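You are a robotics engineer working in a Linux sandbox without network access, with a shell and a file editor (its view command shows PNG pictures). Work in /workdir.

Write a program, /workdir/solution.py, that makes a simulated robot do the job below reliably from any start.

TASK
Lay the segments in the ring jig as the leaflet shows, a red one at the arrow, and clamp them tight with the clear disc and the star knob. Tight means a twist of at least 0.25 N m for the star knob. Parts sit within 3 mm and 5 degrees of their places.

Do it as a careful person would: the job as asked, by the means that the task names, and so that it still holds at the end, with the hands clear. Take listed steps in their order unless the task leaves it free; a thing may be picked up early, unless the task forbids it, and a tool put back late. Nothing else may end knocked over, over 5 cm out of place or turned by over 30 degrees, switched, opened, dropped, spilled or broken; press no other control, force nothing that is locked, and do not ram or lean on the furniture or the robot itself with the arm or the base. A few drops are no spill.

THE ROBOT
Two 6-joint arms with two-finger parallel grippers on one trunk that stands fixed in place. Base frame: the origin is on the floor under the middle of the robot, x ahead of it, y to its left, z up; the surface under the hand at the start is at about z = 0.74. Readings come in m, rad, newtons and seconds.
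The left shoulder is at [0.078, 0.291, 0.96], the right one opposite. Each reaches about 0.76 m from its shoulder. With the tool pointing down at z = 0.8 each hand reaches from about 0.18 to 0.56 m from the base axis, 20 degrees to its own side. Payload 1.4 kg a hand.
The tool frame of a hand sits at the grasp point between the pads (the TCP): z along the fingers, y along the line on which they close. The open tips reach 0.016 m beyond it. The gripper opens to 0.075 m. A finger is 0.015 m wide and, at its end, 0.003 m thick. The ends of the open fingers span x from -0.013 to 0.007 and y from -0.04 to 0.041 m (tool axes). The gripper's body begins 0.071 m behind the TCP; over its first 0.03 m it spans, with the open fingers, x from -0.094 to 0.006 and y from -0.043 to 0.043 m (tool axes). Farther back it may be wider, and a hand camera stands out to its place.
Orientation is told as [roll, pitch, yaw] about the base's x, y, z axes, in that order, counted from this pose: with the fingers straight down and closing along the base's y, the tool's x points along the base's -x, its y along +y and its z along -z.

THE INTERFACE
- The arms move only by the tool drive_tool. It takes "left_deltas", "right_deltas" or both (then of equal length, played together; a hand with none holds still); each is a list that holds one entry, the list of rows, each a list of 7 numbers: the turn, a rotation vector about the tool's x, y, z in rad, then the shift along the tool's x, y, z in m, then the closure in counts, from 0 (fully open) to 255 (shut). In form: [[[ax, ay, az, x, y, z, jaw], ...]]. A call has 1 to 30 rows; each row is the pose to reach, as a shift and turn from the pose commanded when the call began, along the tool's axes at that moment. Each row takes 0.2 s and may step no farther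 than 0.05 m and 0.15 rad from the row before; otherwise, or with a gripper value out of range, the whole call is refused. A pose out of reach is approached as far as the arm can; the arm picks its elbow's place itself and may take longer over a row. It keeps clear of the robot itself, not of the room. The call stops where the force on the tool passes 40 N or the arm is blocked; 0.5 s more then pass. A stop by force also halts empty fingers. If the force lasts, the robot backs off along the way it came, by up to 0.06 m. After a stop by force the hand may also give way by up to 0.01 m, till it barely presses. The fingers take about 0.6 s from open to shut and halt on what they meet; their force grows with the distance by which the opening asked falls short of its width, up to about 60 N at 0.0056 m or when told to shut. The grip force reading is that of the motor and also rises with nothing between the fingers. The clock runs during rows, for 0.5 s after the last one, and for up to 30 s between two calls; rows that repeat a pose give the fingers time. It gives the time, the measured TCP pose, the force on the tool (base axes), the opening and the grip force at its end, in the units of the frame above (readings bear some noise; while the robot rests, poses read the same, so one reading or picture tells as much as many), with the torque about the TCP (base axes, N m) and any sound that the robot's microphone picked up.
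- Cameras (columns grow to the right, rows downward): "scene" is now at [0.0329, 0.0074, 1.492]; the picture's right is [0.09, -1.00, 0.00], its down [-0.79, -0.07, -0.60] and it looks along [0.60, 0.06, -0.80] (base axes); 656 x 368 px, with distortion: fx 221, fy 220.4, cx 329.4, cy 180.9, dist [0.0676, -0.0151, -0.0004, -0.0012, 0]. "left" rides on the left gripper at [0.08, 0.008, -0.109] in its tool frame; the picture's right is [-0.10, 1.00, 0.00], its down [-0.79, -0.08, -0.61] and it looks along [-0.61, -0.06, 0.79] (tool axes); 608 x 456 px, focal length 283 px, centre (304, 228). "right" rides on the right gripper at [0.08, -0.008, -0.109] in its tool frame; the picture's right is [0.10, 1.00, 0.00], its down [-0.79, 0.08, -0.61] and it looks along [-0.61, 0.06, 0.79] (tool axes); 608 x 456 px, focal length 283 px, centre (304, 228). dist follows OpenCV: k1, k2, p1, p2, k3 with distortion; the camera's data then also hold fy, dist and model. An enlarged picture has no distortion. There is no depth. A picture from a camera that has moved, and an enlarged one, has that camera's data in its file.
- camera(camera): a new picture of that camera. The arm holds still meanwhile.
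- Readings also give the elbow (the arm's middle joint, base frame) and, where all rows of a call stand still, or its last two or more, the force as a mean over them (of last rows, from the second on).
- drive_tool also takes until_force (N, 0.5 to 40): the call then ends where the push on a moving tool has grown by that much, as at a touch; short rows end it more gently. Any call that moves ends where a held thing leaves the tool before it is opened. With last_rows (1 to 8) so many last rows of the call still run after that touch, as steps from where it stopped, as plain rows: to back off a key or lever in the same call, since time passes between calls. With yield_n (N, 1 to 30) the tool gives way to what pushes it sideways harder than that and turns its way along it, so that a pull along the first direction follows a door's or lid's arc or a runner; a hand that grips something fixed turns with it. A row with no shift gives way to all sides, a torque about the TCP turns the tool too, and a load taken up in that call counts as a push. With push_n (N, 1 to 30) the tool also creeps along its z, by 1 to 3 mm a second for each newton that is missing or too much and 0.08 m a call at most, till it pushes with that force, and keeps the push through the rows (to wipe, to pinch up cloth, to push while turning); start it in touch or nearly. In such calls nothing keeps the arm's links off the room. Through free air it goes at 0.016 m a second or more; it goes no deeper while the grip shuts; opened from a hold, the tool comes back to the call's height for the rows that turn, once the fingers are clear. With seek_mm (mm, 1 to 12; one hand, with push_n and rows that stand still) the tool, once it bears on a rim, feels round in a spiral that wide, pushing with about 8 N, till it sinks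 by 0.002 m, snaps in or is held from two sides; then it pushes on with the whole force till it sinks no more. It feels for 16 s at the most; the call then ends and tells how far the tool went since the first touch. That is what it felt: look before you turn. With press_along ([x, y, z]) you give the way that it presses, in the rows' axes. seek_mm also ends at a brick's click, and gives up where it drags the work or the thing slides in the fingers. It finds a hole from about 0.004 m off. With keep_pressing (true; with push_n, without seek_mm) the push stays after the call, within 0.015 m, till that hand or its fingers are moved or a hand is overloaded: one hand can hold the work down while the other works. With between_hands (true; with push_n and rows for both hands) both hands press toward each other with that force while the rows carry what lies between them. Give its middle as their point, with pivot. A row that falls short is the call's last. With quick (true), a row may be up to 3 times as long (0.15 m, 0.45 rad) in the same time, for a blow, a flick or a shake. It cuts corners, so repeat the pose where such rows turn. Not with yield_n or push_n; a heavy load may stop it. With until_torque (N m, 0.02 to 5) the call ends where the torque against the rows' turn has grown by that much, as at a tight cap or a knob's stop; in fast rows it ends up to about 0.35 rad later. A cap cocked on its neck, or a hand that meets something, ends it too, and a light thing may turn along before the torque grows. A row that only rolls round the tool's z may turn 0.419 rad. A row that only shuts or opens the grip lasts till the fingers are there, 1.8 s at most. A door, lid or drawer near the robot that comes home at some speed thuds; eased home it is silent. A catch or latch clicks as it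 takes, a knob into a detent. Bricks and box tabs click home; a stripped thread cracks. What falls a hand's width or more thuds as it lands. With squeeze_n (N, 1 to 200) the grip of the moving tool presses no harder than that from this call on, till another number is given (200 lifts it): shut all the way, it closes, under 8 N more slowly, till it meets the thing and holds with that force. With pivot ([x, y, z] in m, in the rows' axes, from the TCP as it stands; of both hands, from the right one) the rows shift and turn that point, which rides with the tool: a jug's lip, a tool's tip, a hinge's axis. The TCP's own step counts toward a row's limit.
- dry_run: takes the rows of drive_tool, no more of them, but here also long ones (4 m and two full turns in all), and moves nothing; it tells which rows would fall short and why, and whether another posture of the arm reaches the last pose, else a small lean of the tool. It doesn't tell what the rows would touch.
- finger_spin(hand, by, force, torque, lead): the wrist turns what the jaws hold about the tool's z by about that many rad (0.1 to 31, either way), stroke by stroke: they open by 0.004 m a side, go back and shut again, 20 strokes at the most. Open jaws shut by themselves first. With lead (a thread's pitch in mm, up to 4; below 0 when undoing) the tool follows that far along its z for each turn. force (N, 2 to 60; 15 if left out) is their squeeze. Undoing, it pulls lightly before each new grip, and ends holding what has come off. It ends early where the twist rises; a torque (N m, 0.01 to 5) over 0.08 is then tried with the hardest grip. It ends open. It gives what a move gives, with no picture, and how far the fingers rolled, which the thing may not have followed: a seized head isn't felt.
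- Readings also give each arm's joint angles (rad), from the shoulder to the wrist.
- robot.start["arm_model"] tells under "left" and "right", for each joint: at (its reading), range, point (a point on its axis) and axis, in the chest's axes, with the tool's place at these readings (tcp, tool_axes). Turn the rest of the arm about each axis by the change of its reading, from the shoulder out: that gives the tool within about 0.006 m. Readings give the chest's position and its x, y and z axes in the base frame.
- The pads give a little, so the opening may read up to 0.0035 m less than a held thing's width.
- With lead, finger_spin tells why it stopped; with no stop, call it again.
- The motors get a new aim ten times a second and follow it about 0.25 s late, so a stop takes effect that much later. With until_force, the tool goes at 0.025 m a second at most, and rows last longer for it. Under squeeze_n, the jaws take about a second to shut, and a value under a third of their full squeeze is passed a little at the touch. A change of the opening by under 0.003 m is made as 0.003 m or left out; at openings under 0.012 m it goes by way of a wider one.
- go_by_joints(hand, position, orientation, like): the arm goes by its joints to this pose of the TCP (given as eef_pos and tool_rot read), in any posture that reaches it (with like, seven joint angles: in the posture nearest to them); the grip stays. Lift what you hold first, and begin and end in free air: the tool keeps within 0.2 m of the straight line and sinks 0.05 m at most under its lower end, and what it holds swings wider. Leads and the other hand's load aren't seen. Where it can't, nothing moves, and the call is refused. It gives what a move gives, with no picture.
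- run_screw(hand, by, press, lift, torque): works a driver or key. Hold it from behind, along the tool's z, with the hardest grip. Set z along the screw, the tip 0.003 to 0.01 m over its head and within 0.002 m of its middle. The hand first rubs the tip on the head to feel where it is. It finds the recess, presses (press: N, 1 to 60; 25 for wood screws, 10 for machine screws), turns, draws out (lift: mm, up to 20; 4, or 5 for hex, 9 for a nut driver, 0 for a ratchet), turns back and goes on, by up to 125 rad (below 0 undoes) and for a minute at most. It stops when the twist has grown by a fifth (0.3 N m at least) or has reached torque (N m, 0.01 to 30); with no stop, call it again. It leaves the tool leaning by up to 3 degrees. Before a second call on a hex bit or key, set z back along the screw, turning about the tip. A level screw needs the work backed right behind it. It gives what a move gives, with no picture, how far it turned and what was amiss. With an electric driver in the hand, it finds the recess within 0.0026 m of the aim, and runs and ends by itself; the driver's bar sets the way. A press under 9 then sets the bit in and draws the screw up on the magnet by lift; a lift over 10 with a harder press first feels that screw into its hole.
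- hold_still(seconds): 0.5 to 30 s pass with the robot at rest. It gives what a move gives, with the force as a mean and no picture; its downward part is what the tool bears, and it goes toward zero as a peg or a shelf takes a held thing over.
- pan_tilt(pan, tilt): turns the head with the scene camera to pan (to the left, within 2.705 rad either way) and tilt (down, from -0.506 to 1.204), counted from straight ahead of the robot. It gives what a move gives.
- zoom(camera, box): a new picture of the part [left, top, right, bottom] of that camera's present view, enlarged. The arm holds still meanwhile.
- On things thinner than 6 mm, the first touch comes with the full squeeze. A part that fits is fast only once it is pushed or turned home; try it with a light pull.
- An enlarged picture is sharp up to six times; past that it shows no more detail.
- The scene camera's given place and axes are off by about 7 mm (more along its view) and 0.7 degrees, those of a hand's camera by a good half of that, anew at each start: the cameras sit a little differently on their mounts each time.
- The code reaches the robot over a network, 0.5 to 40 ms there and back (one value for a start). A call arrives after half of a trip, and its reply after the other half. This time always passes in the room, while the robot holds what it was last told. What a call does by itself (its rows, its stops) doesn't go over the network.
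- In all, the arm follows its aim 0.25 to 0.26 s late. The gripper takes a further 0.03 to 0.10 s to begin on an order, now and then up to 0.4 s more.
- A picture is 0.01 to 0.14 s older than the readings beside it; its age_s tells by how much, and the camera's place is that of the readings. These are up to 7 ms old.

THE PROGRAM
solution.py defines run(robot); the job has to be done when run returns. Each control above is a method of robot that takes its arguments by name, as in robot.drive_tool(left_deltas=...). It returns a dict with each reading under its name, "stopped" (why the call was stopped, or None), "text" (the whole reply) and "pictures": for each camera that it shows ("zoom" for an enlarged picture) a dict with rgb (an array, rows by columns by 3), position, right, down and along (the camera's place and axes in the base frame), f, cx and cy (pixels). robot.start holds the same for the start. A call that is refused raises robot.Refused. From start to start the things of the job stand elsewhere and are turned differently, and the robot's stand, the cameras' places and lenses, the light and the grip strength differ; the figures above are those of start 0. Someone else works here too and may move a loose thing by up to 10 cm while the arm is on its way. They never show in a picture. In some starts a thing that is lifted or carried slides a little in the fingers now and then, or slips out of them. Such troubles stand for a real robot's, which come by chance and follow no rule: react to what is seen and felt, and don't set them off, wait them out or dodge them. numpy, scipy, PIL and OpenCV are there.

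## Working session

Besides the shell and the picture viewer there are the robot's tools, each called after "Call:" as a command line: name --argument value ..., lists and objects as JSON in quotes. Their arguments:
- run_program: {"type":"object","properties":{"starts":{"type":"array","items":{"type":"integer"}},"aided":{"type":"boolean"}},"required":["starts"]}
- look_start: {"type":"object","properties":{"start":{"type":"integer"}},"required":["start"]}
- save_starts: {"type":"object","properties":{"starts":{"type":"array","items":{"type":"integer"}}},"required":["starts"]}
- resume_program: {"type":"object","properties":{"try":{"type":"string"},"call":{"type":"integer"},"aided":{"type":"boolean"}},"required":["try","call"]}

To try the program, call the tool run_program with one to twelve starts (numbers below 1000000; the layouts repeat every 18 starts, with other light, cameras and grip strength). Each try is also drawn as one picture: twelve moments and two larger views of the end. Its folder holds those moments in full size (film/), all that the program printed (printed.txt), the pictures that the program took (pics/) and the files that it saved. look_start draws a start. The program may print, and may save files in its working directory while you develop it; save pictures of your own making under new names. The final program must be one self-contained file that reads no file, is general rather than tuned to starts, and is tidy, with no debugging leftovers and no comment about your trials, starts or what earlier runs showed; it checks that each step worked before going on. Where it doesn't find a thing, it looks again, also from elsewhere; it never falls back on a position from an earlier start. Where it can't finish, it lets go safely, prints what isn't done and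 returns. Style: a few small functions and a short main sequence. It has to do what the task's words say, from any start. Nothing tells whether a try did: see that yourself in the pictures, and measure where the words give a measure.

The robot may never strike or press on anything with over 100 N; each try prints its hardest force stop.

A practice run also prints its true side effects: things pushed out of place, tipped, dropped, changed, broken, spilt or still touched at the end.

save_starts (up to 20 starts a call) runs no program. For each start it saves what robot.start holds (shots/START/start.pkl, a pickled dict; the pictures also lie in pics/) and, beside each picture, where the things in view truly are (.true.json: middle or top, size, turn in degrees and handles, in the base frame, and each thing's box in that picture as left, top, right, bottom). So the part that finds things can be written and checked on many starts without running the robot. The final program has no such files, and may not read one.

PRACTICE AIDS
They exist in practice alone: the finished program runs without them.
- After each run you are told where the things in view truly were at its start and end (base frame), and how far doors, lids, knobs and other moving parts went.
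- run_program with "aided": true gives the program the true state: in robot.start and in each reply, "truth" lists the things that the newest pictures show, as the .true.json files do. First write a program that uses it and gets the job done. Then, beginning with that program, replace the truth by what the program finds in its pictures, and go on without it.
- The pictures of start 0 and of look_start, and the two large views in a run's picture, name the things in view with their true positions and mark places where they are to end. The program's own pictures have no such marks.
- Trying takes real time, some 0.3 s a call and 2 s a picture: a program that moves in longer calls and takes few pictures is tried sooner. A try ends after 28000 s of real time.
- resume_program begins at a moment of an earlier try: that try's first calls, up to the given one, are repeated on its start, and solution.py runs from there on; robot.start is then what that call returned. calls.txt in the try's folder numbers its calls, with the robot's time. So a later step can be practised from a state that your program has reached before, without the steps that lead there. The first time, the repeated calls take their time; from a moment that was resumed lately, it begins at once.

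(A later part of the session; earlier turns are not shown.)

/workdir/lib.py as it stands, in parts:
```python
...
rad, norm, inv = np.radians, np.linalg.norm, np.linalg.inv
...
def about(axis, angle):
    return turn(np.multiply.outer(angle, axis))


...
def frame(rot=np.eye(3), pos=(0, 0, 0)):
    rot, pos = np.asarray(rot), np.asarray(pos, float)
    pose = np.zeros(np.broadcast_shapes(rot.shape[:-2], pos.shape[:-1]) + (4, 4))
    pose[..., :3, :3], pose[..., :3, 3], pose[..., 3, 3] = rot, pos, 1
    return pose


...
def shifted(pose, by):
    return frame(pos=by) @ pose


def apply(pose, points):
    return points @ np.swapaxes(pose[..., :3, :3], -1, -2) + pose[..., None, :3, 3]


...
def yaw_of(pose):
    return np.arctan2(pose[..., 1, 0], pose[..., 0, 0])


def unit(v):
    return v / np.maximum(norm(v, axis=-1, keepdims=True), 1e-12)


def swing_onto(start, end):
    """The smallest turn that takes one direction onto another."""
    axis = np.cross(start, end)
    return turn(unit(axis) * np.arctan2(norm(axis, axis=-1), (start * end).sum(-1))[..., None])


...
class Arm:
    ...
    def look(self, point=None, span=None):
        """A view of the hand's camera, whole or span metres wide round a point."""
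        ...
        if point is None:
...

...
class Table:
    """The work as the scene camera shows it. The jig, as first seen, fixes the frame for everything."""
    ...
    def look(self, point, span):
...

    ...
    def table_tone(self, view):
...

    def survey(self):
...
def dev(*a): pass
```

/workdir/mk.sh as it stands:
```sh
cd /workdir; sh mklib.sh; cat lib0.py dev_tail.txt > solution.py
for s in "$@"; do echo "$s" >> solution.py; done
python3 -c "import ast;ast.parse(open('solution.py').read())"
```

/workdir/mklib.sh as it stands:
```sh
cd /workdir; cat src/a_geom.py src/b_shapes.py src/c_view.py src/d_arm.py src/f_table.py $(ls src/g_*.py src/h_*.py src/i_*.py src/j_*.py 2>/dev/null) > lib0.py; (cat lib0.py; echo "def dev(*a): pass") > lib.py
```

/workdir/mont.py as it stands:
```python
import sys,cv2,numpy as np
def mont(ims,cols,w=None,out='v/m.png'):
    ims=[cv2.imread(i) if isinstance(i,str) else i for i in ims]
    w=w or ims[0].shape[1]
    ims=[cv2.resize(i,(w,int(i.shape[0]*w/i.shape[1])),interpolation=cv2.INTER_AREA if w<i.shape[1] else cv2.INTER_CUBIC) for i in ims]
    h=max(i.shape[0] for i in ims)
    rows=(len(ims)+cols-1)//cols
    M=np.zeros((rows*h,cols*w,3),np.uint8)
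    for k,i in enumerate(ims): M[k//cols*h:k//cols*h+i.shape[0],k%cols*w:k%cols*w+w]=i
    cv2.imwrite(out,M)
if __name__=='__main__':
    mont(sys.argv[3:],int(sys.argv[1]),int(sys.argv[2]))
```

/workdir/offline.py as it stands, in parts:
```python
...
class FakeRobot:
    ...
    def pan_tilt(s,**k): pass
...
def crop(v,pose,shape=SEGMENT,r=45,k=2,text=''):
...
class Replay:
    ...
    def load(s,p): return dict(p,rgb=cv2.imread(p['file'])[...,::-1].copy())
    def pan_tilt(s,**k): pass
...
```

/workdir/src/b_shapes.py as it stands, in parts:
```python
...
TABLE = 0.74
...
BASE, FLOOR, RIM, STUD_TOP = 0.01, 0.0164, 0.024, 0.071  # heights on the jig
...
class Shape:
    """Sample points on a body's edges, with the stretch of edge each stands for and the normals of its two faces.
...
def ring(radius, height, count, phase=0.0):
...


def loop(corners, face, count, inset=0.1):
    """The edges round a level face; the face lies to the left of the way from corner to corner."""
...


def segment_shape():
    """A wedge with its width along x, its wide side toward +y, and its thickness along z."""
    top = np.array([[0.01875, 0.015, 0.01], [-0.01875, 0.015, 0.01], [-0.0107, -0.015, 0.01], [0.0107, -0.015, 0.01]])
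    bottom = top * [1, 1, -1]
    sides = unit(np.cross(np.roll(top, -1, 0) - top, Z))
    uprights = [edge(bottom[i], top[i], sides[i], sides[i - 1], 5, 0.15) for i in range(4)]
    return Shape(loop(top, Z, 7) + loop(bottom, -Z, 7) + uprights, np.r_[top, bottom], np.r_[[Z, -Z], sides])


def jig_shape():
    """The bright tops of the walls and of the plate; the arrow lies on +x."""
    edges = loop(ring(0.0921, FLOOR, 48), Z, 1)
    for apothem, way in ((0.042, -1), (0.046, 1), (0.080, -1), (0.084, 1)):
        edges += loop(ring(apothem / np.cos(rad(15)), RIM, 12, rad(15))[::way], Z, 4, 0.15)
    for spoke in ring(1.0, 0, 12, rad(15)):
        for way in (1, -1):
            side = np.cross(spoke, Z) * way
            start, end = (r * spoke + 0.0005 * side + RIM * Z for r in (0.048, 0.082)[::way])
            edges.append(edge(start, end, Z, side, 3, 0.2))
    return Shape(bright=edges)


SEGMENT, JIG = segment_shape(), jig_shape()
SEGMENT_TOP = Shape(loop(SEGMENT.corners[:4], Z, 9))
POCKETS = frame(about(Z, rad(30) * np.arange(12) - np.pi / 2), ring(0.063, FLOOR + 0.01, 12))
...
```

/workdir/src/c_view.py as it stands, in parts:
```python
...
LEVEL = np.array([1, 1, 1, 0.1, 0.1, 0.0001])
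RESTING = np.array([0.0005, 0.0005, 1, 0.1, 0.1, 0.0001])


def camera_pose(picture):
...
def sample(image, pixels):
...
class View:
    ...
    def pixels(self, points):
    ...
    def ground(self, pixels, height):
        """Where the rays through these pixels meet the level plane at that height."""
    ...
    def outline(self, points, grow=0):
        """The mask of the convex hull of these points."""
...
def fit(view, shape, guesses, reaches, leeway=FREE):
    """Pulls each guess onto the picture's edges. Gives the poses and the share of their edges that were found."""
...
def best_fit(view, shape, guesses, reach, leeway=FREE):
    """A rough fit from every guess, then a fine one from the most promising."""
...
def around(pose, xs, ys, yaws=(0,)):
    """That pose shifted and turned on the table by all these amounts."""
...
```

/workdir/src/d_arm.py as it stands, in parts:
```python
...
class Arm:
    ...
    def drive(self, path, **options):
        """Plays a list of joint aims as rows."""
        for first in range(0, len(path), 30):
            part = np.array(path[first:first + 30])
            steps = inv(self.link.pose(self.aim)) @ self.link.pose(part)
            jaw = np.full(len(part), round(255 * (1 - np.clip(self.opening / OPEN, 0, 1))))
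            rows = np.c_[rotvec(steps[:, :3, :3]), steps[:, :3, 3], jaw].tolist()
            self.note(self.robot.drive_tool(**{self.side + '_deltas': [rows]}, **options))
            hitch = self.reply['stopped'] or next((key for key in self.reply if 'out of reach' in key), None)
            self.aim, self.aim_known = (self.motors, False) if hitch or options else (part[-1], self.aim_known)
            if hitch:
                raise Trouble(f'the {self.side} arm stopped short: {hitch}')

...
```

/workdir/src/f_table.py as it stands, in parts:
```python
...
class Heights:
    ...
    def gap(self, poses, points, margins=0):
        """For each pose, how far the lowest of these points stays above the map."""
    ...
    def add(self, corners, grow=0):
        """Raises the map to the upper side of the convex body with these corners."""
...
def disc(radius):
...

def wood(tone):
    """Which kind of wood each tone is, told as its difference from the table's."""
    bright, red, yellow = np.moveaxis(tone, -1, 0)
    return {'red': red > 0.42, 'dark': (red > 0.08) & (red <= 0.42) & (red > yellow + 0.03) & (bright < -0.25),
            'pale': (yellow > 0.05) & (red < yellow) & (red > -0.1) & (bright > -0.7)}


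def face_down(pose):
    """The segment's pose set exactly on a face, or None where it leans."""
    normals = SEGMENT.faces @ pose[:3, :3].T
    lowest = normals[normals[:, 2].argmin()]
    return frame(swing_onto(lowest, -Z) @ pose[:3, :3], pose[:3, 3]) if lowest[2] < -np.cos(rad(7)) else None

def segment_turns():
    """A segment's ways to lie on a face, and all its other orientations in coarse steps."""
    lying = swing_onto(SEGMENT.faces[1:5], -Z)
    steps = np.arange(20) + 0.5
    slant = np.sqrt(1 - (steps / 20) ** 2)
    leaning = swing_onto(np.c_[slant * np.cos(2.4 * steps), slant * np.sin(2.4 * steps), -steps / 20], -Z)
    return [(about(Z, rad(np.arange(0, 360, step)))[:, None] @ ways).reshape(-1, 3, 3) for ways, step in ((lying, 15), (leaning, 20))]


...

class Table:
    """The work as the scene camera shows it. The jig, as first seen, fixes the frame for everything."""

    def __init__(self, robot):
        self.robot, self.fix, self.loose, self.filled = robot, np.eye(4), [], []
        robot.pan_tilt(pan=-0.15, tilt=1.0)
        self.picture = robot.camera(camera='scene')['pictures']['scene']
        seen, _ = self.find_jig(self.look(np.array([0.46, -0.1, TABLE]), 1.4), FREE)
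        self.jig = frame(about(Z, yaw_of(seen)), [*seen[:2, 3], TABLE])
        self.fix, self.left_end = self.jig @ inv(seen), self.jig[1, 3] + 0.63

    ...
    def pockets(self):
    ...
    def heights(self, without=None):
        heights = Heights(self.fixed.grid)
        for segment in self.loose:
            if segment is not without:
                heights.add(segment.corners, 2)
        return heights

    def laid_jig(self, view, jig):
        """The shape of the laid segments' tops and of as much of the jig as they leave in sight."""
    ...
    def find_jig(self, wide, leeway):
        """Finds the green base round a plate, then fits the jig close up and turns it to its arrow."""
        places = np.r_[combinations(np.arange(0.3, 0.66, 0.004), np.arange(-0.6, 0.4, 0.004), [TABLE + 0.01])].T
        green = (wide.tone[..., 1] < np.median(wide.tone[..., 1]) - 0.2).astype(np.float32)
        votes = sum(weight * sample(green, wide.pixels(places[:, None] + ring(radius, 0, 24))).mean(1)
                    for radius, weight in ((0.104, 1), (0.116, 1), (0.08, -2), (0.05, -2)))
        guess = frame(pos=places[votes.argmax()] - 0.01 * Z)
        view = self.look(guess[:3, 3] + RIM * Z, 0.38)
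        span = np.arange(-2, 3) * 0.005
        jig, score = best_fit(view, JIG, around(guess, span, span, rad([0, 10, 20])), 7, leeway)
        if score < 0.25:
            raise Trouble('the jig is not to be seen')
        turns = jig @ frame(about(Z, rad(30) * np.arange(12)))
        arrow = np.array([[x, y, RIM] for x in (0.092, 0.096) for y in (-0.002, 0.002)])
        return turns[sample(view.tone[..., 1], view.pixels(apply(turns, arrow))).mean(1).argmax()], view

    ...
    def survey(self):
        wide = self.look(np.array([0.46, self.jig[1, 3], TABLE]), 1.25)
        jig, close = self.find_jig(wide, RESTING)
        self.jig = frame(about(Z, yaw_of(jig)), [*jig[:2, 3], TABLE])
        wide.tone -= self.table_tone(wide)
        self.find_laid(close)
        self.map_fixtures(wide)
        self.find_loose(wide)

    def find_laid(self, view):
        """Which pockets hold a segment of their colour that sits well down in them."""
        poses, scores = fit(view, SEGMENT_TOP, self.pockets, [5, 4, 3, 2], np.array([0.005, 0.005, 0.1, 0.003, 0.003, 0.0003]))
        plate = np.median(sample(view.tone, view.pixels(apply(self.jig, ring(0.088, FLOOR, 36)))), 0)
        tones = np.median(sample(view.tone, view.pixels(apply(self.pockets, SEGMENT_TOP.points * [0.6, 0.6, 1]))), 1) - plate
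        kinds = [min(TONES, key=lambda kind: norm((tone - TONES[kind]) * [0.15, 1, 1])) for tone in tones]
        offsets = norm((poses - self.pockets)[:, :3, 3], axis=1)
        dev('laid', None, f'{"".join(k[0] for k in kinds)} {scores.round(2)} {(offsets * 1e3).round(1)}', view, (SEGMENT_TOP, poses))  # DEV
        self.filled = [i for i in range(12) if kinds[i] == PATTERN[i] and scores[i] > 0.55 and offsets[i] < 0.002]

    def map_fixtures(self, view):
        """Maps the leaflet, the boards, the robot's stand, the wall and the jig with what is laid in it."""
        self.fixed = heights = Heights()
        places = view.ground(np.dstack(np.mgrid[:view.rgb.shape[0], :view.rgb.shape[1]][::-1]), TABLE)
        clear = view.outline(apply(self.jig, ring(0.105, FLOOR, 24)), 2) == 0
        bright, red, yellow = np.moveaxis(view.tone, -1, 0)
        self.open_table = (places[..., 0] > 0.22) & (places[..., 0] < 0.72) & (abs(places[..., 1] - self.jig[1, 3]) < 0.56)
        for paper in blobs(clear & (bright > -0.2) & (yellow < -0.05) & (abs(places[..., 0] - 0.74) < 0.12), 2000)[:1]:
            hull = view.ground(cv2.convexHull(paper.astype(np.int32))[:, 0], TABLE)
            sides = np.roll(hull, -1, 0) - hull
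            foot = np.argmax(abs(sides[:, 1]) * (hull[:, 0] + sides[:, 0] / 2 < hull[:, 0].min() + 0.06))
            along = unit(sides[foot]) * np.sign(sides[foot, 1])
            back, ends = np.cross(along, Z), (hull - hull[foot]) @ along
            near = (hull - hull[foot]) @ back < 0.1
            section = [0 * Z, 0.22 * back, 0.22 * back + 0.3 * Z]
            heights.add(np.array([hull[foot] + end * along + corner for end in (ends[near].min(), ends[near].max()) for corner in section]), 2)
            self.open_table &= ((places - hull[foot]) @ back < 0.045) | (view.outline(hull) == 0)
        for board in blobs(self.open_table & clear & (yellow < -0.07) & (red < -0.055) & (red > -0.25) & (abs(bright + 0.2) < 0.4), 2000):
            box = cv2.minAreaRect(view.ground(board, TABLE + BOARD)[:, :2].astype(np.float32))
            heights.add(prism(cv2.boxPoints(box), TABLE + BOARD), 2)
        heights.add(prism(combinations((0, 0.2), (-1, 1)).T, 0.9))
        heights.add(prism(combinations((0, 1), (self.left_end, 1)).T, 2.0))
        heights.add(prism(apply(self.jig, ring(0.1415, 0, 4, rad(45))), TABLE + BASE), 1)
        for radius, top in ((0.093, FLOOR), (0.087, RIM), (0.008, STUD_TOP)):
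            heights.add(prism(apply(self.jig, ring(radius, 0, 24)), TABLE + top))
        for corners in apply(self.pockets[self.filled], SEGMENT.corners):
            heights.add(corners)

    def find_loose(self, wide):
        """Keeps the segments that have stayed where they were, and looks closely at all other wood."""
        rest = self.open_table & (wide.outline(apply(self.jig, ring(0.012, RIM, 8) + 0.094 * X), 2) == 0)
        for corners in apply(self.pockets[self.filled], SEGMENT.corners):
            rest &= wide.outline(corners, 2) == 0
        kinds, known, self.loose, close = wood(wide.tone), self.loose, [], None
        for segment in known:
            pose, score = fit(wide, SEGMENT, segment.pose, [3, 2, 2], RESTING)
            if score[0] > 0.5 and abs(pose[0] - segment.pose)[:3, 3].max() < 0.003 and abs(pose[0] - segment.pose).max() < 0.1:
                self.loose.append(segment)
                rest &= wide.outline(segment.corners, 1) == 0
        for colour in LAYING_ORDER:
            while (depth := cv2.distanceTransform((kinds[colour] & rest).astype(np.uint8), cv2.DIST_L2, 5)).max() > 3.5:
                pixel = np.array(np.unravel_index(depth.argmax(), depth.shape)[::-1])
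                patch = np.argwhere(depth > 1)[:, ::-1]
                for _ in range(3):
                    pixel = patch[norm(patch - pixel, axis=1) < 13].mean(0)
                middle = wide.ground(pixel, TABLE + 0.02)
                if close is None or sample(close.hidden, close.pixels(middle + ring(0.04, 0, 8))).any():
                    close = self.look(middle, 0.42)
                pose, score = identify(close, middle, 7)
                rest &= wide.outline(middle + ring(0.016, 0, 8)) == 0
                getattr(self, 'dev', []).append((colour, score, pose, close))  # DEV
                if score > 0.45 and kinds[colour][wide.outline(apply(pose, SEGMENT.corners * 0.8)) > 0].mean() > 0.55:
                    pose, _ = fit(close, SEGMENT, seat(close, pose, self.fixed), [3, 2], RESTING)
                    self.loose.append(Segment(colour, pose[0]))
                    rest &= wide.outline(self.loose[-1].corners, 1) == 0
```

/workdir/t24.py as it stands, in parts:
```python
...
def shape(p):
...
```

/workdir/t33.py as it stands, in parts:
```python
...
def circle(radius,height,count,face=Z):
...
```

```bash
cd /workdir; cat > t34.py <<'E'
from offline import *
from mont import mont
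np.set_printoptions(precision=2,suppress=True,linewidth=190)
ims=[]
for s in (19,20,21,24,28,32,33,35):
    d=pickle.load(open(f'runs/010_start{s}/data.pkl','rb')); r=FakeRobot(d)
    T=Table(r); T.survey()
    wide=T.look(np.array([.46,T.jig[1,3],TABLE]),1.25); wide.tone-=T.table_tone(wide)
    tr=d['truth']; tr=tr['things'] if isinstance(tr,dict) else tr
    j=[t for t in tr if t['name']=='ring jig'][0]; off=T.jig[:3,3]-[*j['centre'][:2],TABLE]
    out=[]
    for t in tr:
        if t['name'] in('press disc','star knob'):
            p=np.array([*t['centre'][:2],.78])+off
            out.append(np.median(sample(wide.tone,wide.pixels(p+ring(.014,0,12))),0))
            if 'knob' in t['name']: out.append(np.median(sample(wide.tone,wide.pixels(p+ring(.006,0,12))),0))
    print(s,*out)
    b,red,y=np.moveaxis(wide.tone,-1,0)
    m=(b<-.7)&(red<.08)&(red>-.25)&T.open_table
    im=wide.rgb[...,::-1].copy(); im[m]=(255,0,255); ims.append(im)
mont(ims,3,656)
E
python3 t34.py
```

```text
19 [-0.67 -0.03 -0.12] [-0.72 -0.03 -0.11] [-0.38  0.11  0.23]
20 [-0.71 -0.03 -0.12] [-0.63 -0.03 -0.09] [-0.06  0.11  0.35]
21 [-0.7  -0.03 -0.12] [-0.7  -0.03 -0.1 ] [-0.19  0.12  0.3 ]
24 [-0.73 -0.03 -0.12] [-0.64 -0.02 -0.1 ] [-0.13  0.13  0.37]
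28 [-0.69 -0.03 -0.12] [-0.63 -0.03 -0.11] [-0.07  0.1   0.28]
32 [-0.74 -0.03 -0.11] [-0.62 -0.03 -0.1 ] [-0.1   0.12  0.33]
33 [-0.67 -0.02 -0.12] [-0.73 -0.03 -0.09] [-0.33  0.11  0.28]
35 [-0.78 -0.03 -0.11] [-0.68 -0.02 -0.1 ] [-0.27  0.1   0.32]
```

View /workdir/v/m.png

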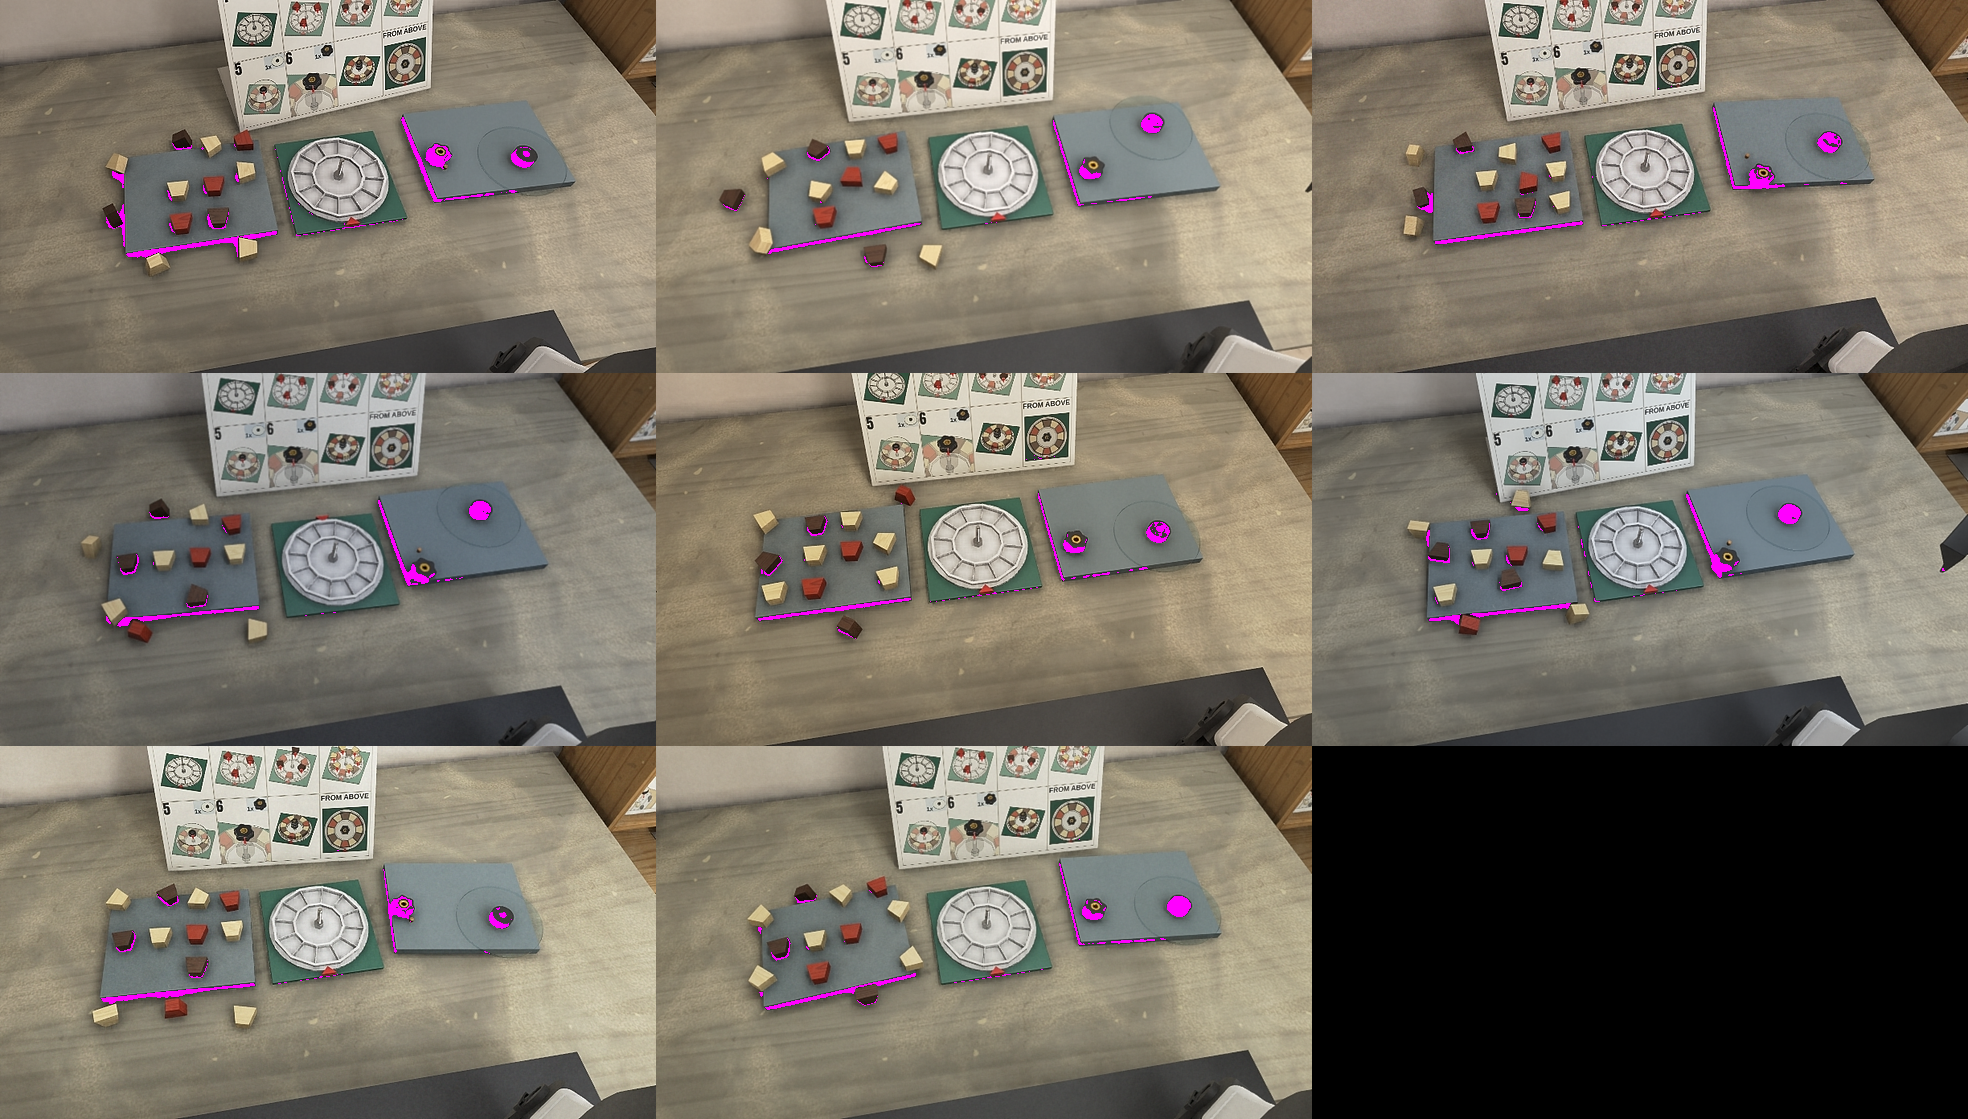

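```bash
cd /workdir; cp -r src src_019; python3 - <<'E'
import re
def sub(f,a,b,n=1):
    s=open(f).read(); assert s.count(a)==n,(f,a,s.count(a)); open(f,'w').write(s.replace(a,b))
# shapes
sub('src/b_shapes.py','''def segment_shape():''','''def circle(radius, height, count, face=Z):
    return loop(ring(radius / np.cos(np.pi / count), height, count), face, 1)


def barrel(radius, bottom, top):
    return np.r_[ring(radius, top, 12), ring(radius, bottom, 12)]


def segment_shape():''')
sub('src/b_shapes.py',"edges = loop(ring(0.0921, FLOOR, 48), Z, 1)","edges = circle(0.0919, FLOOR, 48)")
sub('src/b_shapes.py','''SEGMENT, JIG = segment_shape(), jig_shape()
''','''def disc_shape():
    """The black hub with its bore, and the rim of the clear plate."""
    hub = circle(0.02, 0.011, 32) + circle(0.02, -0.0043, 32, -Z) + circle(0.0048, 0.0102, 10)
    return Shape(hub + circle(0.078, -0.0043, 24), barrel(0.02, -0.011, 0.011), np.array([-Z]))


def knob_shape():
    """The six lobes and the brass insert."""
    lobes = ring(1.0, 0, 60) * (0.0202 + 0.0019 * np.cos(np.arange(60) * np.pi / 5))[:, None]
    edges = loop(lobes + 0.0093 * Z, Z, 1) + loop(lobes - 0.001 * Z, -Z, 1) + circle(0.0044, 0.0107, 10)
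    return Shape(edges, barrel(0.022, -0.0115, 0.0115), np.array([-Z]), bright=circle(0.008, 0.0115, 16))


SEGMENT, JIG, DISC, KNOB = segment_shape(), jig_shape(), disc_shape(), knob_shape()
SHAPES = {'red': SEGMENT, 'dark': SEGMENT, 'pale': SEGMENT, 'disc': DISC, 'knob': KNOB}
PLATE = barrel(0.081, -0.011, -0.0043)  # the disc's clear part
SEATED = {'disc': FLOOR + 0.031, 'knob': FLOOR + 0.0535}  # how high their middles end on the stud
''')
# table
f='src/f_table.py'
sub(f,'''def wood(tone):
    """Which kind of wood each tone is, told as its difference from the table's."""
    bright, red, yellow = np.moveaxis(tone, -1, 0)
    return {'red': red > 0.42, 'dark': (red > 0.08) & (red <= 0.42) & (red > yellow + 0.03) & (bright < -0.25),
            'pale': (yellow > 0.05) & (red < yellow) & (red > -0.1) & (bright > -0.7)}


def face_down(pose):
    """The segment's pose set exactly on a face, or None where it leans."""
    normals = SEGMENT.faces @ pose[:3, :3].T
''','''def patches(tone):
    """Where the tone, told as its difference from the table's, is that of each kind of part."""
    bright, red, yellow = np.moveaxis(tone, -1, 0)
    black = cv2.morphologyEx(((bright < -0.48) & (abs(red + 0.04) < 0.1)).astype(np.uint8), cv2.MORPH_CLOSE, disc(5))
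    return {('disc', 'knob'): cv2.morphologyEx(black, cv2.MORPH_OPEN, disc(7)) > 0, ('red',): red > 0.42,
            ('dark',): (red > 0.08) & (red <= 0.42) & (red > yellow + 0.03) & (bright < -0.25),
            ('pale',): (yellow > 0.05) & (red < yellow) & (red > -0.1) & (bright > -0.7)}


def face_down(shape, pose):
    """That pose set exactly on a face, or None where it leans."""
    normals = shape.faces @ pose[:3, :3].T
''')
s=open(f).read()
a=s.index('def segment_turns():'); b=s.index('class Table:')
s=s[:a]+'''def orientations(downs, step):
    """All turns that have one of these directions pointing down, in steps of yaw."""
    return (about(Z, rad(np.arange(0, 360, step)))[:, None] @ swing_onto(downs, -Z)).reshape(-1, 3, 3)


def spread(count, widest):
    """Directions spread evenly round -z, up to that angle from it."""
    drop = 1 - (np.arange(count) + 0.5) / count * (1 - np.cos(widest))
    return unit(np.c_[np.cos(2.4 * np.arange(count)), np.sin(2.4 * np.arange(count)), -drop / np.sqrt(1 - drop ** 2)])


LYING = {SEGMENT: orientations(SEGMENT.faces[1:5], 15), DISC: np.eye(3)[None], KNOB: about(Z, rad(np.arange(0, 60, 15)))}
LEANING = {SEGMENT: orientations(spread(20, rad(90)), 20), DISC: swing_onto(spread(12, rad(20)), -Z), KNOB: orientations(spread(4, rad(40)), 40)}


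def identify(view, shape, middle):
    """The pose of a part of that shape whose middle is about there, and how well it fits."""
    middles = np.r_[[middle], middle + ring(0.005, 0, 4)][:, None]
    pose, score = best_fit(view, shape, frame(LYING[shape], middles), 7, RESTING)
    if score < 0.7:
        other, other_score = best_fit(view, shape, frame(LEANING[shape], middles), 7, LEVEL)
        if other_score > score + 0.05:
            return other, other_score
    return pose, score


def seat(view, shape, pose, heights):
    """Slides a part along the line of sight till it rests on the map."""
    ray = (pose[:3, 3] - view.pose[:3, 3]) / (view.pose[2, 3] - pose[2, 3])
    poses = shifted(pose, np.outer(np.arange(-0.05, 0.04, 0.0005), ray))
    feet = shape.points if shape is SEGMENT else shape.corners * [0.5, 0.5, 1]
    if face_down(shape, pose) is not None:
        feet = (pose[2, :3] * (shape.corners @ pose[2, :3]).min())[None]
    return poses[(heights.gap(poses, feet) < 0.0003).argmax()]


class Part:
    def __init__(self, kind, pose):
        self.kind, self.shape, self.pose = kind, SHAPES[kind], pose

    @property
    def corners(self):
        return apply(self.pose, self.shape.corners)


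'''+s[b:]
a=s.index('    def find_loose(self, wide):')
s=s[:a]+'''    def find_loose(self, wide):
        """Keeps the parts that have stayed where they were, and looks closely at all other patches of their tones."""
        rest = self.open_table & (wide.outline(apply(self.jig, ring(0.012, RIM, 8) + 0.094 * X), 2) == 0)
        for corners in apply(self.pockets[self.filled], SEGMENT.corners):
            rest &= wide.outline(corners, 2) == 0
        if self.topmost:
            rest &= wide.outline(apply(self.jig, barrel(0.09, RIM, STUD_TOP)), 2) == 0
        known, self.loose, close = self.loose, [], None
        for part in known:
            pose, score = fit(wide, part.shape, part.pose, [3, 2, 2], RESTING)
            if score[0] > 0.5 and abs(pose[0] - part.pose)[:3, 3].max() < 0.003 and abs(pose[0] - part.pose).max() < 0.1:
                self.loose.append(part)
                rest &= wide.outline(part.corners, 1) == 0
        for kinds, mask in patches(wide.tone).items():
            while (depth := cv2.distanceTransform((mask & rest).astype(np.uint8), cv2.DIST_L2, 5)).max() > 3.5:
                pixel = np.array(np.unravel_index(depth.argmax(), depth.shape)[::-1])
                patch = np.argwhere(depth > 1)[:, ::-1]
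                for _ in range(3):
                    pixel = patch[norm(patch - pixel, axis=1) < 13].mean(0)
                middle = wide.ground(pixel, TABLE + 0.02)
                if close is None or sample(close.hidden, close.pixels(middle + ring(0.04, 0, 8))).any():
                    close = self.look(middle, 0.42)
                pose, score, kind = max(((*identify(close, SHAPES[kind], middle), kind) for kind in kinds), key=lambda found: found[1])
                rest &= wide.outline(middle + ring(0.016, 0, 8)) == 0
                getattr(self, 'dev', []).append((kind, score, pose, close))  # DEV
                if score > 0.45 and mask[wide.outline(Part(kind, pose @ np.diag([0.8, 0.8, 0.8, 1])).corners) > 0].mean() > 0.55:
                    pose, _ = fit(close, SHAPES[kind], seat(close, SHAPES[kind], pose, self.fixed), [3, 2], RESTING)
                    self.loose.append(Part(kind, pose[0]))
                    rest &= wide.outline(self.loose[-1].corners, 1) == 0
'''
open(f,'w').write(s)
sub(f,"self.robot, self.fix, self.loose, self.filled = robot, np.eye(4), [], []","self.robot, self.fix, self.loose, self.filled, self.topmost = robot, np.eye(4), [], [], None")
sub(f,'''        for segment in self.loose:
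            if segment is not without:
                heights.add(segment.corners, 2)
''','''        for part in self.loose:
            if part is not without:
                heights.add(part.corners, 2)
            if part.shape is DISC:
                heights.add(apply(part.pose, PLATE))
''')
sub(f,"jig, score = best_fit(view, JIG, around","jig, score = best_fit(view, self.laid_jig(view, self.jig) if self.filled else JIG, around")
sub(f,"around(guess, span, span, rad([0, 10, 20])), 7, leeway)","around(guess, span, span, yaw_of(self.jig) + rad([-10, 0, 10])), 7, leeway)")
sub(f,"        robot.pan_tilt(pan=-0.15, tilt=1.0)\n","        self.jig = np.eye(4)\n        robot.pan_tilt(pan=-0.15, tilt=1.0)\n")
sub(f,"        self.find_laid(close)\n","        self.find_topmost(close)\n        if not self.topmost:\n            self.find_laid(close)\n")
sub(f,'''    def find_laid(self, view):''','''    def find_topmost(self, view):
        """The disc or the knob, whichever sits uppermost on the stud."""
        found = []
        for kind, seated in SEATED.items():
            guesses = self.jig @ frame(LYING[SHAPES[kind]], np.outer(seated + np.arange(0, 0.03, 0.004), Z)[:, None])
            found.append((*best_fit(view, SHAPES[kind], guesses, 4, ON_STUD), kind))
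        pose, score, kind = max(found, key=lambda each: each[1])
        dev('topmost', None, f'{[(k, round(float(s), 2), ((p - self.jig)[:3, 3] * 1e3).round(1)) for p, s, k in found]}', *([view, (SHAPES[kind], pose)] if len(self.filled) == 12 else []))  # DEV
        self.topmost = Part(kind, pose) if score > 0.45 else None

    def find_laid(self, view):''')
sub(f,'''            heights.add(corners)

''','''            heights.add(corners)
        if self.topmost:
            heights.add(self.topmost.corners)
            heights.add(shifted(self.jig, SEATED['disc'] * Z)[:3, 3] + PLATE)

''')
sub('src/c_view.py',"RESTING = np.array([0.0005, 0.0005, 1, 0.1, 0.1, 0.0001])\n","RESTING = np.array([0.0005, 0.0005, 1, 0.1, 0.1, 0.0001])\nON_STUD = np.array([0.0005, 0.0005, 1, 0.0002, 0.0002, 0.1])\n")
sub('src/d_arm.py','''            if hitch:
                raise''','''            if hitch and not options:
                raise''')
E
sh mk.sh; cat > t34.py <<'E'
from offline import *
from mont import mont
np.set_printoptions(precision=2,suppress=True,linewidth=190)
ims=[]
for s in (19,20,21,24,28,32,33,35):
    d=pickle.load(open(f'runs/010_start{s}/data.pkl','rb')); r=FakeRobot(d)
    T=Table(r); T.dev=[]; T.survey()
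    tr=d['truth']; tr=tr['things'] if isinstance(tr,dict) else tr
    j=[t for t in tr if t['name']=='ring jig'][0]; off=T.jig[:3,3]-[*j['centre'][:2],TABLE]
    print(s,''.join(p.kind[0] if p.shape is SEGMENT else p.kind[0].upper() for p in T.loose),T.topmost,[(k,round(float(sc),2)) for k,sc,_,_ in T.dev if k in SEATED],end=' ')
    for t in tr:
        for p in T.loose:
            if p.kind in SEATED and p.kind in t['name']: print((p.pose[:3,3]-off-t['centre'])*1e3,np.degrees(np.arccos(min(1,p.pose[2,2]))).round(),end=' ')
    print()
    for k,sc,p,v in T.dev:
        if k in SEATED: ims.append(crop(v,p,SHAPES[k],50,3,f'{k} {sc:.2f}'))
mont(ims,8,240)
E
time python3 t34.py
```

```text
19 KDrrrdddpppppp None [('knob', 0.75), ('disc', 0.47), ('knob', 0.32)] [ 3.61 -0.43  0.02] 0.0 [ 2.52 -0.23  0.51] 0.0 
20 KDrrrdddpppppp None [('knob', 0.71), ('disc', 0.48)] [-1.6   0.03  0.5 ] 2.0 [-0.39 -0.57  0.51] 0.0 
21 KDrrrdddpppppp None [('knob', 0.75), ('disc', 0.45)] [ 0.56 -0.54  0.01] 0.0 [ 0.93 -0.69  0.51] 0.0 
24 rrrdddpppppp None [('disc', 0.38), ('knob', 0.3)] 
28 Krrrdddpppppp None [('disc', 0.43), ('knob', 0.71)] [ 1.03 -0.63  0.51] 0.0 
32 Krrrdddpppppp None [('knob', 0.41), ('disc', 0.43), ('knob', 0.75)] [ 1.52 -0.59  1.  ] 1.0 
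33 KDrrrdddpppppp None [('knob', 0.77), ('disc', 0.48)] [ 3.36 -0.86  0.02] 0.0 [ 2.49 -0.37  0.51] 0.0 
35 DKrrrdddpppppp None [('disc', 0.45), ('knob', 0.72)] [ 3.38 -0.74  0.01] 0.0 [ 2.38 -0.89  0.51] 0.0 
real	0m43.081s
user	0m40.467s
sys	0m2.532s
```

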